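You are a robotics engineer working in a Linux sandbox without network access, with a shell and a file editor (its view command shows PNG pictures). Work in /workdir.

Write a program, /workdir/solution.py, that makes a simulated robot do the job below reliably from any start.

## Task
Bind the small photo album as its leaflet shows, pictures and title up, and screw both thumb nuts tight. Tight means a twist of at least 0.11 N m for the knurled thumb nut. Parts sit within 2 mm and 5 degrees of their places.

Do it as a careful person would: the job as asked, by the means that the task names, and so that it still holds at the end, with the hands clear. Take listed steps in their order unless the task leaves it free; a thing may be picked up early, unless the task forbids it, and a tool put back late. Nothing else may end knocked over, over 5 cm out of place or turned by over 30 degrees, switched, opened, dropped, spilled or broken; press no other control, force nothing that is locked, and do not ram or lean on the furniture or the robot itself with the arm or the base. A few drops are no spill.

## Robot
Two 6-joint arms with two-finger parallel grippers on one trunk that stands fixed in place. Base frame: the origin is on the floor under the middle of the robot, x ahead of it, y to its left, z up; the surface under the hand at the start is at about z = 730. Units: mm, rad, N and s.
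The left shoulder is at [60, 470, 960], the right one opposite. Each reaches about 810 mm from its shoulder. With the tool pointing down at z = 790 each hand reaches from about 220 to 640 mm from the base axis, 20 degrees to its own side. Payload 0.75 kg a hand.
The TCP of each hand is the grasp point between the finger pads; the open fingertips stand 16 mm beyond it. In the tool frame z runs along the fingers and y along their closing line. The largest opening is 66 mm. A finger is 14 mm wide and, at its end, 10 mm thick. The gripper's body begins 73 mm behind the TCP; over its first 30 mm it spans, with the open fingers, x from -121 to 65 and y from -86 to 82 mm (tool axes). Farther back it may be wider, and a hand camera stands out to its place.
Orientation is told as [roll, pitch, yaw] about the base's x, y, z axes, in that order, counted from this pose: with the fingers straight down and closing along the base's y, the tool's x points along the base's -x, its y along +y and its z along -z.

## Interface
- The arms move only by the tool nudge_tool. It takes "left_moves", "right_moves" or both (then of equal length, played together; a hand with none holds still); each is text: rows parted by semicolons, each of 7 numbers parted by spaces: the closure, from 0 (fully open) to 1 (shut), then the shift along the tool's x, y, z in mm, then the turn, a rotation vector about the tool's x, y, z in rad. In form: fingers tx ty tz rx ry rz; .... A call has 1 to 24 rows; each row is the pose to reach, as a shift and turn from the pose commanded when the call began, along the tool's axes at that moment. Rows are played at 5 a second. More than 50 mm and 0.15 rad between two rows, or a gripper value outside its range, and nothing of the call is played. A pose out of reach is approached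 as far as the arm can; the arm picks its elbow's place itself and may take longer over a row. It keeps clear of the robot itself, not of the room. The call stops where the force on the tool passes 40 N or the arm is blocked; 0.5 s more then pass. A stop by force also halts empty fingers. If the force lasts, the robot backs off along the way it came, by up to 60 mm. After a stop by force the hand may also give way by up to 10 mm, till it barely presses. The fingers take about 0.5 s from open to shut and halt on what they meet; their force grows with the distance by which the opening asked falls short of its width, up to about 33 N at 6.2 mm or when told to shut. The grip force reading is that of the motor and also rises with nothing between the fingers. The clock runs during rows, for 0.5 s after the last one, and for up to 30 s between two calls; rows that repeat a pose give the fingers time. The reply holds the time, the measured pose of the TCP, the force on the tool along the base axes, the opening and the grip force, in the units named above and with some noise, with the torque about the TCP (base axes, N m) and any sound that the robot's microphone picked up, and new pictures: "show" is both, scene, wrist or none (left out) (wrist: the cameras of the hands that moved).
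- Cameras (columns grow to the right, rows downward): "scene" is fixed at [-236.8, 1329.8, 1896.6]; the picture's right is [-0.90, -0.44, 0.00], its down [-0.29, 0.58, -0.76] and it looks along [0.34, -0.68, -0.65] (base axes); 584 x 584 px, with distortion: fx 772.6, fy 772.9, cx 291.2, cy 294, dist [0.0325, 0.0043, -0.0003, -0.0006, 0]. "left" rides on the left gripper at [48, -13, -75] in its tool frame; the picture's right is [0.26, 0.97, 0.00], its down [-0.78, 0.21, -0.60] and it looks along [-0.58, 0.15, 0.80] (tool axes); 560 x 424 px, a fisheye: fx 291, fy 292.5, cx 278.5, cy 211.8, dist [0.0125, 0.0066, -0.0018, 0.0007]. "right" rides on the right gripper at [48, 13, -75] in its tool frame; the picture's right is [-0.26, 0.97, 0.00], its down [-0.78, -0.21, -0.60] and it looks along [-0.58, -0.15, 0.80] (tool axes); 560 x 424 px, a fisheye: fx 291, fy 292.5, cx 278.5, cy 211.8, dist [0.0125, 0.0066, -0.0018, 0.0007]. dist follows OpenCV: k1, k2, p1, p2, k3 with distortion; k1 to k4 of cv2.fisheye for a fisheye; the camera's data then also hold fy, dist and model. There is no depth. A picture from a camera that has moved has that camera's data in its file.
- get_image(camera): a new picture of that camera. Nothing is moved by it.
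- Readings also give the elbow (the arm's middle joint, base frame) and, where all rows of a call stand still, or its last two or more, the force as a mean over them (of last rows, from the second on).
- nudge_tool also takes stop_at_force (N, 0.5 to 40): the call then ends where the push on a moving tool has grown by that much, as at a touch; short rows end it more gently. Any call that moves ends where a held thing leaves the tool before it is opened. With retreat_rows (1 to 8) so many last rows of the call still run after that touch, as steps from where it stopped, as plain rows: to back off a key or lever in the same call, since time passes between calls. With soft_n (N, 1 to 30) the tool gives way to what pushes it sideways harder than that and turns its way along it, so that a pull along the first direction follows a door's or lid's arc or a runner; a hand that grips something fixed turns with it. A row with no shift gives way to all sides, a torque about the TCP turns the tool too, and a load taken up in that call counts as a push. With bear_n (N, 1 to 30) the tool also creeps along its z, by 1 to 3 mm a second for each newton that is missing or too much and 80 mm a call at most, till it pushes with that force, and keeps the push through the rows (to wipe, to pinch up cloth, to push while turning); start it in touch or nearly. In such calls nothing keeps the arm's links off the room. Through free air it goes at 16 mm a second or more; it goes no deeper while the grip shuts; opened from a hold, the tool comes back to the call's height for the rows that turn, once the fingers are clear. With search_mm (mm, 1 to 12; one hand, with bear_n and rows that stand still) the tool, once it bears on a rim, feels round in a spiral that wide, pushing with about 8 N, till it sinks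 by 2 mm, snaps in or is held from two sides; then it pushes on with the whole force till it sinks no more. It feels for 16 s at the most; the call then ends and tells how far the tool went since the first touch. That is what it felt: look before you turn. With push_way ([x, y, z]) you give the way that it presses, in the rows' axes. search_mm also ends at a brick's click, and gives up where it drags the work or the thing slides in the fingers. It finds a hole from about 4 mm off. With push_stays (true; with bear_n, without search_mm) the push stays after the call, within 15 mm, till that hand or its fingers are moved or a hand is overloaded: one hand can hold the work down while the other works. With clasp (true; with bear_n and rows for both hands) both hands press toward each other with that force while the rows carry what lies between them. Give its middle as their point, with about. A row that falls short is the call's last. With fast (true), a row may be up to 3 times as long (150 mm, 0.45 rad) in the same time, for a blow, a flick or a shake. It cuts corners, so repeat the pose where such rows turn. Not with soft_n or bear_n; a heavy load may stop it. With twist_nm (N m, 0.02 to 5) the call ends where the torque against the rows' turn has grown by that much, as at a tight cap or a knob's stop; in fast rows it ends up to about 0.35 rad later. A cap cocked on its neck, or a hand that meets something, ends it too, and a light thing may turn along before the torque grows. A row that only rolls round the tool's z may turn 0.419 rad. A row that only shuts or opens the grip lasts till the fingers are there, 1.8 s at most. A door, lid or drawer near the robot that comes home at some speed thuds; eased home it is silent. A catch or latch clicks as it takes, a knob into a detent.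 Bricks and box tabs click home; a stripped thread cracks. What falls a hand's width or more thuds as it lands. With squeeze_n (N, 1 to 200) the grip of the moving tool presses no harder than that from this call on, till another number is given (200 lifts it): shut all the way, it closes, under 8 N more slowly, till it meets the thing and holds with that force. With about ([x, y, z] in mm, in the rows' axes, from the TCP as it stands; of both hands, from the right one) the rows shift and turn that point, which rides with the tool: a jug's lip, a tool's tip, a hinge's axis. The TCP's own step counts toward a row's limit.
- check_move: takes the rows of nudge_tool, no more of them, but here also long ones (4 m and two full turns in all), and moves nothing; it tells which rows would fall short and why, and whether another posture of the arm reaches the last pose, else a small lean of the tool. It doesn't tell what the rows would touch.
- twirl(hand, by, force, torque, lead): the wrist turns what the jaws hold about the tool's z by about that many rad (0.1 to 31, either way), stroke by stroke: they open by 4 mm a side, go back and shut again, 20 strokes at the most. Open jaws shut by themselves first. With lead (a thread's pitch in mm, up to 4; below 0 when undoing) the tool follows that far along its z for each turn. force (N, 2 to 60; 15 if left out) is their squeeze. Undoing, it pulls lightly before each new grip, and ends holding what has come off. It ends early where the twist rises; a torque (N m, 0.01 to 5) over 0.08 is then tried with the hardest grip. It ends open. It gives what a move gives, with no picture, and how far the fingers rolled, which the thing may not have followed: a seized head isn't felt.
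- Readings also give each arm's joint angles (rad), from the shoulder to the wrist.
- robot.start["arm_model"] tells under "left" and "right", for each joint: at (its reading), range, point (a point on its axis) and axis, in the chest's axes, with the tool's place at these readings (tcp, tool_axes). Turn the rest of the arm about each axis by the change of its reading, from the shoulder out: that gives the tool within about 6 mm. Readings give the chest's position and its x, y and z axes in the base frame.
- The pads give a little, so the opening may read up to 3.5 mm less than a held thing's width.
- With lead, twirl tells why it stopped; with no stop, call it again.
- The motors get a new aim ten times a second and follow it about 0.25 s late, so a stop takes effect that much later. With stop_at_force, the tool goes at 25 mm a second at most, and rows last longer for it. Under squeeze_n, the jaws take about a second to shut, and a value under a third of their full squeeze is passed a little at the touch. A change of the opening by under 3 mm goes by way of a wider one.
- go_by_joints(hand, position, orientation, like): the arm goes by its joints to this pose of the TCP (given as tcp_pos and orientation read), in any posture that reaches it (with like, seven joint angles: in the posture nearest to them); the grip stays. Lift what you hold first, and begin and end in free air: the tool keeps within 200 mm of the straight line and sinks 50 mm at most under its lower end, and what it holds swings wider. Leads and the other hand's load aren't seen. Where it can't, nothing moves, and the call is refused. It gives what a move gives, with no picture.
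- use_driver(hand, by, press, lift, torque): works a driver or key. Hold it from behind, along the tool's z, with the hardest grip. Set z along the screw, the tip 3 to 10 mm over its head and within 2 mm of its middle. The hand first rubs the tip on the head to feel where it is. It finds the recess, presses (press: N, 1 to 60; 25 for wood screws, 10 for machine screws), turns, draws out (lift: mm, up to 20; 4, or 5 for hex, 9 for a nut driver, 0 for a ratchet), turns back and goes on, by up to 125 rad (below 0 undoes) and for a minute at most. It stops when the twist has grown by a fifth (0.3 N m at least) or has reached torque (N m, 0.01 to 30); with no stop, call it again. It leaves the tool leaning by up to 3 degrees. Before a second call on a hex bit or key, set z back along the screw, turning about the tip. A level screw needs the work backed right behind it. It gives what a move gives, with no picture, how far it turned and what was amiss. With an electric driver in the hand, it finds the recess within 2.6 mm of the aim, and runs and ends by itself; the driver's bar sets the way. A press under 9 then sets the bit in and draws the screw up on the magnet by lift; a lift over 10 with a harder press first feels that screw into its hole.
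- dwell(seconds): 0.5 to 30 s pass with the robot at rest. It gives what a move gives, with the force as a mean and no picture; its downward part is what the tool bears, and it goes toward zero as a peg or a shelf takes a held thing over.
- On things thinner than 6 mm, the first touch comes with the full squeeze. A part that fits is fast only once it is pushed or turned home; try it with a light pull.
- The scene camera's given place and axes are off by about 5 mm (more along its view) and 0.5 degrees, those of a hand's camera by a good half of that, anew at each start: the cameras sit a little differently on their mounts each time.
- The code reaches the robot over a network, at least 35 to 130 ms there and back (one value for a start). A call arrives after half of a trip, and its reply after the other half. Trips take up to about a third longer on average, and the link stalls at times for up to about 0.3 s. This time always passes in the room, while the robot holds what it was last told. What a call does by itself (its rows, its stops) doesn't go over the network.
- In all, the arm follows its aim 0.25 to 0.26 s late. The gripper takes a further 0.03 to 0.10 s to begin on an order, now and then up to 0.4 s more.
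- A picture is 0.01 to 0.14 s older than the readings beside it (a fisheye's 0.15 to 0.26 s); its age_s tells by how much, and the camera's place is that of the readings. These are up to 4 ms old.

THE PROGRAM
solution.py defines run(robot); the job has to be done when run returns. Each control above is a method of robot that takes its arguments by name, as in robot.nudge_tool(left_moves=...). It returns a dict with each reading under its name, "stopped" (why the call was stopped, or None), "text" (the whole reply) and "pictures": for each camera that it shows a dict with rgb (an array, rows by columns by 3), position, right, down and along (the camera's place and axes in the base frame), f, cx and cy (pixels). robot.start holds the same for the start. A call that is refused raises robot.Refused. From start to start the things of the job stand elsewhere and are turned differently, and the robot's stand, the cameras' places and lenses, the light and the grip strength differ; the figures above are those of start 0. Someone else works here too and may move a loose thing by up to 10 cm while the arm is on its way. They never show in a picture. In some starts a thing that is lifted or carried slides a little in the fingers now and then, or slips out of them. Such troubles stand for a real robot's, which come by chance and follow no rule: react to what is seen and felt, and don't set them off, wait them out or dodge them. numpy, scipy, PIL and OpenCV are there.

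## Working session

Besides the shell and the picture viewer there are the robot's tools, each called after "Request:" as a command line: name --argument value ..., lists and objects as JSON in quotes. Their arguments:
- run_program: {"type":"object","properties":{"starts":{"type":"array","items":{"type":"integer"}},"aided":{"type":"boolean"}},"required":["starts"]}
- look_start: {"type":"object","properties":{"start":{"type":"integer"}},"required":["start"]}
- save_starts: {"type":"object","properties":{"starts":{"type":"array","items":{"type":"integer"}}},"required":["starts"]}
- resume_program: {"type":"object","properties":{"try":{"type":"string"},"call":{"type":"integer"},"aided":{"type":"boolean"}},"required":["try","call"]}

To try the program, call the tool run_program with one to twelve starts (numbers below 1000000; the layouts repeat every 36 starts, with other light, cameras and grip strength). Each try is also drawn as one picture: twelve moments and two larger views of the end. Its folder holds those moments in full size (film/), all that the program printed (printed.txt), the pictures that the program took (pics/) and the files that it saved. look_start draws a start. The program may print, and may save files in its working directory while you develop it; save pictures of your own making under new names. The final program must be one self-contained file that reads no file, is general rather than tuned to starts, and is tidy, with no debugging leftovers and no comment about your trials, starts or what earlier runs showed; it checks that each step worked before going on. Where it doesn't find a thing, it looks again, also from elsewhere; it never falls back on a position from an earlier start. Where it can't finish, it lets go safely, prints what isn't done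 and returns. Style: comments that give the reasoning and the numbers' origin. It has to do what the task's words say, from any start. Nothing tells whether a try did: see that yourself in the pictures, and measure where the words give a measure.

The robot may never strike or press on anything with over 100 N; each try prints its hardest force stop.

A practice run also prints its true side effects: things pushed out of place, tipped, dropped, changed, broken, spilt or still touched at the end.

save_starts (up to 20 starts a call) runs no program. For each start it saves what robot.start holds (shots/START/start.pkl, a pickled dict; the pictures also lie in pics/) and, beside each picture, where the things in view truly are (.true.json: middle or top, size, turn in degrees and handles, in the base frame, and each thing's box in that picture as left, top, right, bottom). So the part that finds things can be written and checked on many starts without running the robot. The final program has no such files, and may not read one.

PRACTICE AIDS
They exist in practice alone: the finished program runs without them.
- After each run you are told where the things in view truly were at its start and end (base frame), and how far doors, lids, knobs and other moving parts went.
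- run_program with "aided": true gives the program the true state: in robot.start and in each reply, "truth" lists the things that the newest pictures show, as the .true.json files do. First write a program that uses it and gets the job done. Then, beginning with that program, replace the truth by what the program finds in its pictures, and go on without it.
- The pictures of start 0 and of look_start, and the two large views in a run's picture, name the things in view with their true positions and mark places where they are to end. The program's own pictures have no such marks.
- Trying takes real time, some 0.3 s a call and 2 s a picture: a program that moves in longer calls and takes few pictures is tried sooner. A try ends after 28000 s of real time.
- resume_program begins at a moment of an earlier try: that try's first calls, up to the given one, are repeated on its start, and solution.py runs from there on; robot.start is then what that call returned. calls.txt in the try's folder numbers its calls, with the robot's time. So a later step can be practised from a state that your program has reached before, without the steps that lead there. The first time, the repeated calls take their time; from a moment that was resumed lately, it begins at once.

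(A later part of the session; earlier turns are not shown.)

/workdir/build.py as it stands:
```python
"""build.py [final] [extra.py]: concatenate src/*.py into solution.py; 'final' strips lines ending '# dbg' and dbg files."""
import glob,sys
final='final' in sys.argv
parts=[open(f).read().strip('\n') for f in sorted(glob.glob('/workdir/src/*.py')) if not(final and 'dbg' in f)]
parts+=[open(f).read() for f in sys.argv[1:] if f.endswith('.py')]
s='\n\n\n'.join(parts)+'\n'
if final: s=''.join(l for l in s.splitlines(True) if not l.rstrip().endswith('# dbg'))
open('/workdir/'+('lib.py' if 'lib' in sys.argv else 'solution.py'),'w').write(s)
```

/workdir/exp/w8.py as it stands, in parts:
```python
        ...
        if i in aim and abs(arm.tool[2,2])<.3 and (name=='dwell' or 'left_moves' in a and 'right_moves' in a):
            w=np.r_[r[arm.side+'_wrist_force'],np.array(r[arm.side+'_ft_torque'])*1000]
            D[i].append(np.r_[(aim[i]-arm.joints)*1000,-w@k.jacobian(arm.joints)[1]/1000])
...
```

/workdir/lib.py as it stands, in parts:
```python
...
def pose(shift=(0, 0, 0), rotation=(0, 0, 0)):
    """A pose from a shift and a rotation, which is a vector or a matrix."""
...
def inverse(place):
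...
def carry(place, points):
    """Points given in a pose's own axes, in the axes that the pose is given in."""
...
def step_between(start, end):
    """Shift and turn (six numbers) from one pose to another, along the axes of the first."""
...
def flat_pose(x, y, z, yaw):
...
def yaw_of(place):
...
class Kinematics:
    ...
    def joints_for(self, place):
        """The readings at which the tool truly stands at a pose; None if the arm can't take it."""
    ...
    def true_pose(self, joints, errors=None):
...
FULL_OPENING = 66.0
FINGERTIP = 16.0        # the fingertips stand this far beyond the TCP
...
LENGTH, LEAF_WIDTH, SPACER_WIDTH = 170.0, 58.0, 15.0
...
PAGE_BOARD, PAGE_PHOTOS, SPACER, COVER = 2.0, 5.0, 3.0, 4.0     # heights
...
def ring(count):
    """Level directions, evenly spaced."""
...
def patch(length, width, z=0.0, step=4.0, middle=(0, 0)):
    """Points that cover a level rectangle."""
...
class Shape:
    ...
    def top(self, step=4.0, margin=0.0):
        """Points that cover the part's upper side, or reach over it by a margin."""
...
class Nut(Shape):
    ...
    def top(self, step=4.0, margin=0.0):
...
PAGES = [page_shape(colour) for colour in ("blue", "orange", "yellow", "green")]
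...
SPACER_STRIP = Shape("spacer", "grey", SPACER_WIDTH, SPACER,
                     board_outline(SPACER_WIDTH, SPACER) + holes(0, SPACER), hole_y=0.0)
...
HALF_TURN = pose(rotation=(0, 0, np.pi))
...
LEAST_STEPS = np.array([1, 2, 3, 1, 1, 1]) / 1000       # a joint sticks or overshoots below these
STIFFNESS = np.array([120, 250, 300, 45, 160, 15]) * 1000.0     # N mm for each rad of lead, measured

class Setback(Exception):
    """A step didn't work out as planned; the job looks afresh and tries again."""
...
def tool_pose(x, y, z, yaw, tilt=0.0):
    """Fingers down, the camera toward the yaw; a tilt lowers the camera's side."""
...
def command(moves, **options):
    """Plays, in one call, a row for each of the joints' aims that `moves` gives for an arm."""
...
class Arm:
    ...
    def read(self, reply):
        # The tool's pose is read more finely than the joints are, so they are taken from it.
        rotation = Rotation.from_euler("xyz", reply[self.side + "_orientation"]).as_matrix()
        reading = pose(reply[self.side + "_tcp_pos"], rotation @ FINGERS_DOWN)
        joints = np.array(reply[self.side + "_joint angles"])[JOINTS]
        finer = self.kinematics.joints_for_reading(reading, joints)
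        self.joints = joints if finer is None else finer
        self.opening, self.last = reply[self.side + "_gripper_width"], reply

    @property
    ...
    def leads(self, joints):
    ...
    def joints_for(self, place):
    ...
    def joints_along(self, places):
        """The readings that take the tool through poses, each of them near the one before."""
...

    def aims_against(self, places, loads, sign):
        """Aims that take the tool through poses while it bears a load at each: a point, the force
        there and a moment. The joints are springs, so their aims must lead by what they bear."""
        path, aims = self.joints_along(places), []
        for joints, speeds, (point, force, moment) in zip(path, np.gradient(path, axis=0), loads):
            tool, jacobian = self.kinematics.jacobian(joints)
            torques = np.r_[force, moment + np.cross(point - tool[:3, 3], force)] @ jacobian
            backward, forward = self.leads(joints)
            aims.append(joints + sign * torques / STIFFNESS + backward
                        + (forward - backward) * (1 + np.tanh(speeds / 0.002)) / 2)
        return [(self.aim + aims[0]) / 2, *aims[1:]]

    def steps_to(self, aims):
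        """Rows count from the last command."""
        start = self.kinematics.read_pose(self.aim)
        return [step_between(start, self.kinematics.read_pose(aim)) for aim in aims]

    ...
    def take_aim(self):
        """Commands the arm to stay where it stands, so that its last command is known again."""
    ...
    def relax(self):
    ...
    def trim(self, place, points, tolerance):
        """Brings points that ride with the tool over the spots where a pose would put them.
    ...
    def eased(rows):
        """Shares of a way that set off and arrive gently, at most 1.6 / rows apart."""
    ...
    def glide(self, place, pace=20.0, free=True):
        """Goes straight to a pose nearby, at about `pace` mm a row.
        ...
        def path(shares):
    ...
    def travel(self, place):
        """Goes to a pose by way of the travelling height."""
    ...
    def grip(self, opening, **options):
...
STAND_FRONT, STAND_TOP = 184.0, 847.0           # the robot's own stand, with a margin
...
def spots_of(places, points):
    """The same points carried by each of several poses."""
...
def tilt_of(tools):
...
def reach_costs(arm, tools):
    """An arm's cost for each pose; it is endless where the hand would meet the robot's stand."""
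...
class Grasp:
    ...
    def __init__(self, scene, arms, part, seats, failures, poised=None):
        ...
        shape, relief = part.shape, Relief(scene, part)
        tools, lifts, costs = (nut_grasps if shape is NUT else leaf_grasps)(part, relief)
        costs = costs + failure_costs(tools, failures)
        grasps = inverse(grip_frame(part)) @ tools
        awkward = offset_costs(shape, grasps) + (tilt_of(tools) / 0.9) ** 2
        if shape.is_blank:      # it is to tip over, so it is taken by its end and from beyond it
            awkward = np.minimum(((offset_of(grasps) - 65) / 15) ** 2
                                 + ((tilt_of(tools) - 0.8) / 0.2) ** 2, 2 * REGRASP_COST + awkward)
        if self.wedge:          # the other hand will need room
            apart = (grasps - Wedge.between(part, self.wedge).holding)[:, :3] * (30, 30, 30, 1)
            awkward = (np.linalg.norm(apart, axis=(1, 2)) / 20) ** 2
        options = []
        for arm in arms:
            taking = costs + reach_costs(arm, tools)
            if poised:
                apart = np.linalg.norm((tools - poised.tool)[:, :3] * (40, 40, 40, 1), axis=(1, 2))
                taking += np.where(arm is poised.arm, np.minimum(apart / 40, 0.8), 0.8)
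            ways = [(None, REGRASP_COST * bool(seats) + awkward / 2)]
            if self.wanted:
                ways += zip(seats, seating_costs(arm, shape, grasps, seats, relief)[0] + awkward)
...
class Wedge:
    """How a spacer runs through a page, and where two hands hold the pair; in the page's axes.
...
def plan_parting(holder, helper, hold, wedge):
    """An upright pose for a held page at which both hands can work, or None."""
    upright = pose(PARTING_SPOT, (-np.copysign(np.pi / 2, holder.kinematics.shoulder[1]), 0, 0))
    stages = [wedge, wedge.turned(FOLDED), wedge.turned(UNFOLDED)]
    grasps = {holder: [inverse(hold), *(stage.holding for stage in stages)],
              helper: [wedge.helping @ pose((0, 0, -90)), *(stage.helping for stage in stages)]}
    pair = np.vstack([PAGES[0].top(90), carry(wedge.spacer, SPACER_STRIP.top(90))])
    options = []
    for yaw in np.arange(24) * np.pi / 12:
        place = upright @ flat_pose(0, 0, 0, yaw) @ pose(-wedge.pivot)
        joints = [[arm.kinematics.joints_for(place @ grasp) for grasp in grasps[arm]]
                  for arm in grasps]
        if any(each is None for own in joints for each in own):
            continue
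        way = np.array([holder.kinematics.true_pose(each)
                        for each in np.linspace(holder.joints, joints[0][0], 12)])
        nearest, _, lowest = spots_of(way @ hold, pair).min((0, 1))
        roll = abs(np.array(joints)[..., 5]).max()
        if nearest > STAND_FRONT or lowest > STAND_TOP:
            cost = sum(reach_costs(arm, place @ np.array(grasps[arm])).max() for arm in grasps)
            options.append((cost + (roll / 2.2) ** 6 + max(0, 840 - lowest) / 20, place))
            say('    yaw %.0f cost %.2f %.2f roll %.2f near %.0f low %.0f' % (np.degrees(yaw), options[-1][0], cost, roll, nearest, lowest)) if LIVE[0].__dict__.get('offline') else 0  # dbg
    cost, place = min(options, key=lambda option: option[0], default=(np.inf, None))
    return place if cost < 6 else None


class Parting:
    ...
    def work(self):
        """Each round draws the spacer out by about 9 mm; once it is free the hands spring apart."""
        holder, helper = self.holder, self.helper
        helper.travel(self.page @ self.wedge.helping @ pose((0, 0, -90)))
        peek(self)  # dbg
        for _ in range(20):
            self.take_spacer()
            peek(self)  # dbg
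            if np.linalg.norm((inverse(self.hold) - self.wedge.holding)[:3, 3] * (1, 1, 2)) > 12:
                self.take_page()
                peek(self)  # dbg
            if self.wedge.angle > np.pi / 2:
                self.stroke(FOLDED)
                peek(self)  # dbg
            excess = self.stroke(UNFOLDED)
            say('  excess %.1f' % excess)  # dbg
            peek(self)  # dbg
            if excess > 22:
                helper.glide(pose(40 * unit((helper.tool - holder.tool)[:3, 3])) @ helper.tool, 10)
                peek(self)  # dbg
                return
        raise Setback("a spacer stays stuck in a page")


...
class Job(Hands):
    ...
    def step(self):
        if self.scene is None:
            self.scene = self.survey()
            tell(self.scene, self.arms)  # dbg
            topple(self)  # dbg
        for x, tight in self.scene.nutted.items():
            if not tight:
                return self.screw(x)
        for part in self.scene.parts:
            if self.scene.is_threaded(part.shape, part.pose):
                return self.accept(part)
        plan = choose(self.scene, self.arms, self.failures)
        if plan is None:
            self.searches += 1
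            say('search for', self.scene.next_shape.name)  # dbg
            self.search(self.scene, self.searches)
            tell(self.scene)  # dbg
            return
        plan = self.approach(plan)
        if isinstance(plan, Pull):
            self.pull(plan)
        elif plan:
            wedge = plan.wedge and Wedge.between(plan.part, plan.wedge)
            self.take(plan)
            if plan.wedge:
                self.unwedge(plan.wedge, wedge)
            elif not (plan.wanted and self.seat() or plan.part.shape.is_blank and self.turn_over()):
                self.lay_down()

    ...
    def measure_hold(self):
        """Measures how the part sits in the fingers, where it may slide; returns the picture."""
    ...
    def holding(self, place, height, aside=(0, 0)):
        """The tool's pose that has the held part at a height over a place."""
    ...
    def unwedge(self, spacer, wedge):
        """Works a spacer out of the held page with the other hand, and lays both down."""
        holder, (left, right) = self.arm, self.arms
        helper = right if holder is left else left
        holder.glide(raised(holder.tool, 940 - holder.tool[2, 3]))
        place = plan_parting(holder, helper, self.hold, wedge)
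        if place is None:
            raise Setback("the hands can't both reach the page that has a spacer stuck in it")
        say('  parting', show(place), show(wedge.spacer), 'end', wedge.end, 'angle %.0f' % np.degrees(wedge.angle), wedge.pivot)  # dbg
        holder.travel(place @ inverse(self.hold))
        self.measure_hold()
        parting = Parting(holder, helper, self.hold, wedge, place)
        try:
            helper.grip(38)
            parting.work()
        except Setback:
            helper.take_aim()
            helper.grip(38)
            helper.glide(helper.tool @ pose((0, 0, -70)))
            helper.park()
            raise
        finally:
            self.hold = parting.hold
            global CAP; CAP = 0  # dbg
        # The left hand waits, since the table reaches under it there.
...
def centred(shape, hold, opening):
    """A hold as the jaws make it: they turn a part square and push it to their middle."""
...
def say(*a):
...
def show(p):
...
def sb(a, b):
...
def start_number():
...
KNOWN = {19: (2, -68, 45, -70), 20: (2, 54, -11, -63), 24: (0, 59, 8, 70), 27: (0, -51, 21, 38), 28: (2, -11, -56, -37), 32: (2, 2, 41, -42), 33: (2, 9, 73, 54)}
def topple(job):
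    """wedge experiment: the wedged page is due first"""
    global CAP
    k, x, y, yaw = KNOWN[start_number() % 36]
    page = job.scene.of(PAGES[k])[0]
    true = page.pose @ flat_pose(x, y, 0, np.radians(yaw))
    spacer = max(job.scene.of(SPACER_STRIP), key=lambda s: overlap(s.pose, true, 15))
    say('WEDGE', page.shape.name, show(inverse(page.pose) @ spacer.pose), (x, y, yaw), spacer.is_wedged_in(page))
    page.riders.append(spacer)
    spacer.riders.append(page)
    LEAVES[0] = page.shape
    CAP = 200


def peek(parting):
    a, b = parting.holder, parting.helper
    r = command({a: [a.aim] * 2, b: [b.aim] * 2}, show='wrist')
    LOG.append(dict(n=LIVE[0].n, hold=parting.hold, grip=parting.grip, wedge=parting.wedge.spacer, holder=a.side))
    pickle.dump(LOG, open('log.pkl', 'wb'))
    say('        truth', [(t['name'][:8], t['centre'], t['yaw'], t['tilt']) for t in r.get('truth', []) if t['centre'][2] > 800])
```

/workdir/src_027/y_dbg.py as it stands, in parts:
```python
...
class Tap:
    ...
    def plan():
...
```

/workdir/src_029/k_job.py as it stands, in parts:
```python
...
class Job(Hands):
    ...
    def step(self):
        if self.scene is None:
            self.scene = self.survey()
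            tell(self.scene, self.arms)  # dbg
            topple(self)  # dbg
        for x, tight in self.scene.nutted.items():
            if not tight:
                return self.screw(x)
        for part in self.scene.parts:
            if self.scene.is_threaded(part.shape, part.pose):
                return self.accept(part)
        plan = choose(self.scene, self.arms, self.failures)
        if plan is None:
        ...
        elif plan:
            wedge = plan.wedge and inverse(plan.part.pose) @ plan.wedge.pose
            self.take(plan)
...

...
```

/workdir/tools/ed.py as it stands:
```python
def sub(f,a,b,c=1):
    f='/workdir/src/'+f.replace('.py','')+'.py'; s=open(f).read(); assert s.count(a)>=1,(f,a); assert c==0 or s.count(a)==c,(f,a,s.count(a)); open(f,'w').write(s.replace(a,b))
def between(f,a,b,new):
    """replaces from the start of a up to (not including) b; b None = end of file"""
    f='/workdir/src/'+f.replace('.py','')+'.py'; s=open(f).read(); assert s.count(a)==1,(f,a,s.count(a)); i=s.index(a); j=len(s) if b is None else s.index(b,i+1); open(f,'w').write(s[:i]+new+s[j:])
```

```bash
cd /workdir; cp src/jj_parting.py exp/ratchet_old.py; cat > src/jj_parting.py <<'EOF'
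# -------------------------------------------------------------------- a spacer stuck in a page
# A spacer may be jammed between a page's board and its photos, faster than the pads can hold.
# But it creeps under a steady pull, by about 0.1 mm a second at 20 N. So the hands draw it out
# patiently, in the air, facing each other with the page upright between them.

# What a full grip bears, for each newton of its squeeze: a pull, and the moments (mm) at which a
# page and a spacer would twist the jaws open.
PULL, PAGE_MOMENT, SPACER_MOMENT = 0.65, 27.0, 18.0
BITE = 12.0                         # how far the fingertips reach past what they hold
PARTING_SPOT = (430, 0, 930)        # midway between the shoulders, clear of everything
FLIP = pose((0, 0, SPACER), (np.pi, 0, 0))      # a spacer's two sides are alike


def covered(spacer):
    """The points of a spacer, at this pose in a page's axes, that are under the photos."""
    points = carry(spacer, patch(LENGTH, SPACER_WIDTH, SPACER / 2, 2))
    return points[(abs(points[:, :2] - (0, -9.25)) < (81, 17.75)).all(1)]


class Draw:
    """The quickest way to draw a spacer out of a page; all is in the page's axes.

    `holding` and `helping` are the hands' poses, `way` the spacer's direction and `force` the pull
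    for each newton of squeeze. The page's hand stands at `held` until the other has taken over.
    """

    def __init__(self, spacer, held, shunned):
        self.time = np.inf
        facing = np.pi * (held[1, 1] < 0)
        holds = np.array([tool_pose(x, 0, PAGE_BOARD / 2 + FINGERTIP - BITE, facing)
                          for x in range(-66, 67, 6)])
        helps = np.array([end @ pose((x, 0, SPACER / 2 + BITE - FINGERTIP))
                          for end in (spacer, spacer @ HALF_TURN) for x in range(0, 71, 7)])
        fingers = spots_of(helps, patch(22, 62))
        for way in ring(24):
            if any(way @ other > 0.8 for other in shunned):
                continue
            shifts = itertools.takewhile(lambda shift: len(covered(pose(shift) @ spacer)),
                                         np.arange(3, 400, 3)[:, None] * way)
            shifts = np.array([0 * way, *shifts])[:, None]
            pivot = carry(spacer, (0, 0, 0)) if len(shifts) < 2 else covered(spacer).mean(0)
            # The hands keep clear of each other, and each of the other's part.
            swept = (carry(spacer, SPACER_STRIP.top(5)) + shifts).reshape(-1, 3)
            swept = swept[(20 < abs(swept[:, 1])) & (abs(swept[:, 1]) < 50), 0]
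            clear = abs(holds[:, :1, 3] - swept).min(1, initial=99) > 16
            beside = (abs(fingers[:, None] + shifts)[..., :2] > (88, 32)).any(3).all((1, 2))
            beside &= np.linalg.norm((helps - held)[:, :2, 3], axis=1) > 70
            apart = np.linalg.norm(holds[:, None, None, :3, 3] - helps[:, None, :3, 3] - shifts[:, 0], axis=3)
            # The jam bears no moment for long, so the grips do.
            levers = [abs(np.cross(tools[:, :3, 3] - pivot, way)[:, 2]) for tools in (holds, helps)]
            forces = 1 / np.maximum(np.maximum(levers[0][:, None] / PAGE_MOMENT, levers[1] / SPACER_MOMENT), 1 / PULL)
            # A hand near its part's end has little to spare if it slips.
            times = ((len(shifts) + 2) / forces * (1 + (holds[:, :1, 3] / 200) ** 2)
                     * (1 + (levers[0][:, None] + levers[1]) / 500))
            times[~(clear[:, None] & beside & (apart.min(2) > 70))] = np.inf
            i, j = np.unravel_index(times.argmin(), times.shape)
            if times[i, j] < self.time:
                self.time, self.force, self.way = times[i, j], forces[i, j], way
                self.holding, self.helping, self.pivot = holds[i], helps[j], pivot
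                self.length = 3 * len(shifts)


def plan_parting(holder, helper, hold, spacer, draw):
    """An upright pose for a held page at which both hands can work, or None."""
    upright = pose(PARTING_SPOT, (-np.copysign(np.pi / 2, holder.kinematics.shoulder[1]), 0, 0))
    grasps = {holder: [inverse(hold), draw.holding, pose(-40 * draw.way) @ draw.holding],
              helper: [draw.helping @ pose((0, 0, -90)), draw.helping,
                       pose((draw.length + 70) * draw.way) @ draw.helping]}
    pair = np.vstack([PAGES[0].top(90), carry(spacer, SPACER_STRIP.top(90))])
    options = []
    for yaw in np.arange(24) * np.pi / 12:
        place = upright @ flat_pose(0, 0, 0, yaw) @ pose(-draw.pivot)
        joints = [[arm.kinematics.joints_for(place @ grasp) for grasp in grasps[arm]]
                  for arm in grasps]
        if any(each is None for own in joints for each in own):
            continue
        way = np.array([holder.kinematics.true_pose(each)
                        for each in np.linspace(holder.joints, joints[0][0], 12)])
        nearest, _, lowest = spots_of(way @ hold, pair).min((0, 1))
        lowest = min(lowest, (place @ grasps[helper][-1])[2, 3] - 60)
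        roll = abs(np.array(joints)[..., 5]).max()
        if nearest > STAND_FRONT or lowest > STAND_TOP:
            cost = sum(reach_costs(arm, place @ np.array(grasps[arm])).max() for arm in grasps)
            options.append((cost + (roll / 2.2) ** 6 + max(0, 840 - lowest) / 20, place))
    cost, place = min(options, key=lambda option: option[0], default=(np.inf, None))
    return place if cost < 6 else None


class Parting:
    """Both hands at a page and its spacer. `hold` and `grip` are how each holds its own part, and
    `spacer` is its pose in the page's axes."""

    def __init__(self, holder, helper, hold, spacer, draw):
        self.holder, self.helper, self.hold, self.grip = holder, helper, hold, None
        self.spacer, self.draw = spacer, draw
        self.grasp = inverse(spacer) @ draw.helping

    @property
    def page(self):
        return self.holder.tool @ self.hold

    def take(self, arm, place, shape):
        """Has a hand let go, draw back and take a deep grip, while the other hand holds on."""
        arm.grip(min(FULL_OPENING, shape.width + 23))
        before = place @ pose((0, 0, -BITE - 12))
        arm.glide(arm.tool @ pose((0, 0, min(0, step_between(arm.tool, before)[2]))), 8, free=False)
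        arm.glide(before, 10)
        arm.trim(before, [(0, 0, FINGERTIP)], 2)
        arm.glide(place, 6, free=False)
        arm.relax()
        arm.grip(0)
        say('  taken', shape.name, sb(place, arm.tool), arm.opening, arm.squeeze)  # dbg
        if not holds_flat(arm, shape):
            raise Setback(f"the {arm.side} hand missed its grip on a page and its spacer")
        for each in (self.holder, self.helper):
            each.read(arm.last)

    def take_spacer(self):
        self.take(self.helper, self.page @ self.spacer @ self.grasp, SPACER_STRIP)
        self.grip = centred(SPACER_STRIP, inverse(self.helper.tool) @ self.page @ self.spacer @ FLIP,
                            SPACER_WIDTH)

    def take_page(self):
        carried = self.grip @ FLIP @ inverse(self.spacer)
        self.take(self.holder, self.helper.tool @ carried @ self.draw.holding, PAGES[0])
        self.hold = centred(PAGES[0], inverse(self.holder.tool) @ self.helper.tool @ carried, LEAF_WIDTH)

    def pull(self, place):
        """Pulls for half a minute with the page at a pose; returns how far the spacer has come."""
        holder, helper, draw = self.holder, self.helper, self.draw
        force = place[:3, :3] @ draw.way * draw.force * min(holder.squeeze, helper.squeeze)
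        inside = covered(self.spacer)
        point = carry(place, inside.mean(0) if len(inside) else draw.pivot)
        command({holder: holder.aims_against(place @ inverse(self.hold), point, -force),
                 helper: helper.aims_against(place @ self.spacer @ FLIP @ inverse(self.grip), point, force)})
        reply = holder.robot.dwell(seconds=30)
        holder.read(reply)
        helper.read(reply)
        now = inverse(self.page) @ helper.tool @ self.grip @ FLIP
        say('  pull', 'now', show(now)[[0, 1, 2, 5]], 'in', len(inside), 'F', place[:3, :3].T @ force, place[:3, :3].T @ reply[holder.side + '_wrist_force'], place[:3, :3].T @ reply[helper.side + '_wrist_force'], holder.opening, helper.opening)  # dbg
        return (now - self.spacer)[:3, 3] * (1, 1, 0)

    def work(self):
        """Goes on till the hands spring apart."""
        holder, helper = self.holder, self.helper
        helper.grip(SPACER_WIDTH + 23)
        helper.travel(self.page @ self.draw.helping @ pose((0, 0, -90)))
        self.take_spacer()
        self.take_page()
        peek(self)  # dbg
        place = self.page
        for turn_ in range(30):
            step = self.pull(place)
            if turn_ % 6 == 5: peek(self)  # dbg
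            if not holds_flat(holder, PAGES[0]) or not holds_flat(helper, SPACER_STRIP):
                raise Setback("a hand lost its grip")
            if np.linalg.norm(step) > 20:
                helper.glide(pose(place[:3, :3] @ self.draw.way * 30) @ helper.tool, 10)
                peek(self)  # dbg
                return
            self.spacer = pose(step) @ self.spacer
        raise Setback("a spacer stays stuck in a page")


def holds_flat(arm, shape):
    return abs(arm.opening - shape.width) < 5
EOF
PYTHONPATH=tools python - <<'EOF'
from ed import *
between('g_arm','    def aims_against','    def steps_to','''    def aims_against(self, place, point, force):
        """Aims that build up a force at a point, with the tool at a pose nearby.

        The joints are springs, so their aims must lead by what they bear.
        """
        joints, = self.joints_along([place])
        tool, jacobian = self.kinematics.jacobian(joints)
        torques = np.r_[force, np.cross(point - tool[:3, 3], force)] @ jacobian
        goal = joints + self.leads(joints).mean(0) + torques / STIFFNESS
        return [self.aim + (goal - self.aim) * share for share in self.eased(8)]

''')
sub('g_arm','[120, 250, 300, 45, 160, 15]','[155, 230, 330, 68, 160, 15]')
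sub('g_arm','''        self.opening, self.last = reply[self.side + "_gripper_width"], reply
''','''        self.opening, self.squeeze = (reply[f"{self.side}_gripper_{name}"] for name in ("width", "force"))
        self.last = reply
''')
between('i_planning','        if self.wedge:          # the other hand','        options = []','''        if self.wedge:          # the page is to be turned upright, square to the hand
            awkward += (tilt_of(tools) / 0.25) ** 2
''')
sub('k_job','wedge = plan.wedge and Wedge.between(plan.part, plan.wedge)','wedge = plan.wedge and inverse(plan.part.pose) @ plan.wedge.pose')
between('k_job','        place = plan_parting(holder','        except Setback:\n            helper.take_aim()','''        wedge = flat_pose(*wedge[:2, 3], 0.5, yaw_of(wedge))
        draw = Draw(wedge, inverse(self.hold), variant(wedge))
        place = plan_parting(holder, helper, self.hold, wedge, draw) if draw.time < np.inf else None
        if place is None:
            raise Setback("the hands can't both reach the page that has a spacer stuck in it")
        say('  parting', show(place), show(wedge), 'way', draw.way, draw.length, 'force %.2f' % draw.force, 'H', draw.holding[:2, 3], 'B', draw.helping[:2, 3])  # dbg
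        holder.travel(place @ inverse(self.hold))
        self.measure_hold()
        parting = Parting(holder, helper, self.hold, wedge, draw)
        try:
            parting.work()
''')
sub('y_dbg','wedge=parting.wedge.spacer','wedge=parting.spacer')
sub('y_dbg',"if t['centre'][2] > 800]","if t['centre'][2] > 800 and t['centre'][0] < 650]")
sub('y_dbg','def peek(parting):','''def variant(wedge):
    if start_number() // 36 % 2 == 0:
        return []
    return [way for way in ring(24) if abs(way @ wedge[:3, 0]) < 0.65]


def peek(parting):''')
sub('y_dbg','CAP = 200','CAP = 250')
EOF
python build.py lib; cat > exp/w5.py <<'EOF'
import sys; sys.path.insert(0,'/workdir/exp')
from off import *
np.set_printoptions(precision=2,suppress=True,linewidth=200)
import time
for k,(c,x,y,yaw) in lib.KNOWN.items():
    w=flat_pose(x,y,0.5,np.radians(yaw))
    for sh in ([],[way for way in ring(24) if abs(way @ w[:3, 0]) < 0.65]):
        t=time.time(); d=Draw(w,tool_pose(-np.sign(covered(w).mean(0)[0])*30,0,14,0),sh)
        print(k,'pivot',d.pivot[:2],'way',d.way[:2],d.length,'F %.1f'%(33*d.force),'H',d.holding[0,3],'B',d.helping[:2,3],'at %.0f'%np.linalg.norm((d.helping-w)[:2,3]),'secs %.0f'%(d.length/(33*d.force*.0055)),'%.1f s'%(time.time()-t))
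EOF
cd exp; python w5.py
```

```text
19 pivot [-48.26  -9.28] way [-0.26  0.97] 48 F 21.4 H -12.0 B [-70.39  51.58] at 7 secs 407 0.4 s
19 pivot [-48.26  -9.28] way [-0.26  0.97] 48 F 21.4 H -12.0 B [-70.39  51.58] at 7 secs 407 0.1 s
20 pivot [53.1  -9.24] way [ 0.87 -0.5 ] 75 F 21.4 H -6.0 B [ 76.25 -54.66] at 49 secs 637 0.5 s
20 pivot [53.1  -9.24] way [ 0.71 -0.71] 105 F 21.4 H -6.0 B [ 76.25 -54.66] at 49 secs 890 0.2 s
24 pivot [52.69 -9.34] way [ 0.97 -0.26] 42 F 11.6 H -6.0 B [ 35.06 -57.78] at 70 secs 660 0.5 s
24 pivot [52.69 -9.34] way [0.26 0.97] 87 F 21.4 H 12.0 B [75.76 54.04] at 49 secs 741 0.1 sTraceback (most recent call last):
  File "/workdir/exp/w5.py", line 9, in <module>
    print(k,'pivot',d.pivot[:2],'way',d.way[:2],d.length,'F %.1f'%(33*d.force),'H',d.holding[0,3],'B',d.helping[:2,3],'at %.0f'%np.linalg.norm((d.helping-w)[:2,3]),'secs %.0f'%(d.length/(33*d.force*.0055)),'%.1f s'%(time.time()-t))
                    ^^^^^^^
AttributeError: 'Draw' object has no attribute 'pivot'
```

```bash
cd /workdir; ls; wc -l src/*.py
```

```text
build.py
exp
lib.py
pics
runs
shots
solution.py
src
src_023
src_027
src_029
start0
tools
view
    85 src/a_geometry.py
   123 src/b_kinematics.py
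   189 src/c_camera.py
   147 src/d_shapes.py
   236 src/e_fitting.py
    67 src/f_calibration.py
   258 src/g_arm.py
   370 src/h_scene.py
   360 src/i_planning.py
   103 src/j_survey.py
   166 src/jj_parting.py
   491 src/k_job.py
   145 src/y_dbg.py
  2740 total
```

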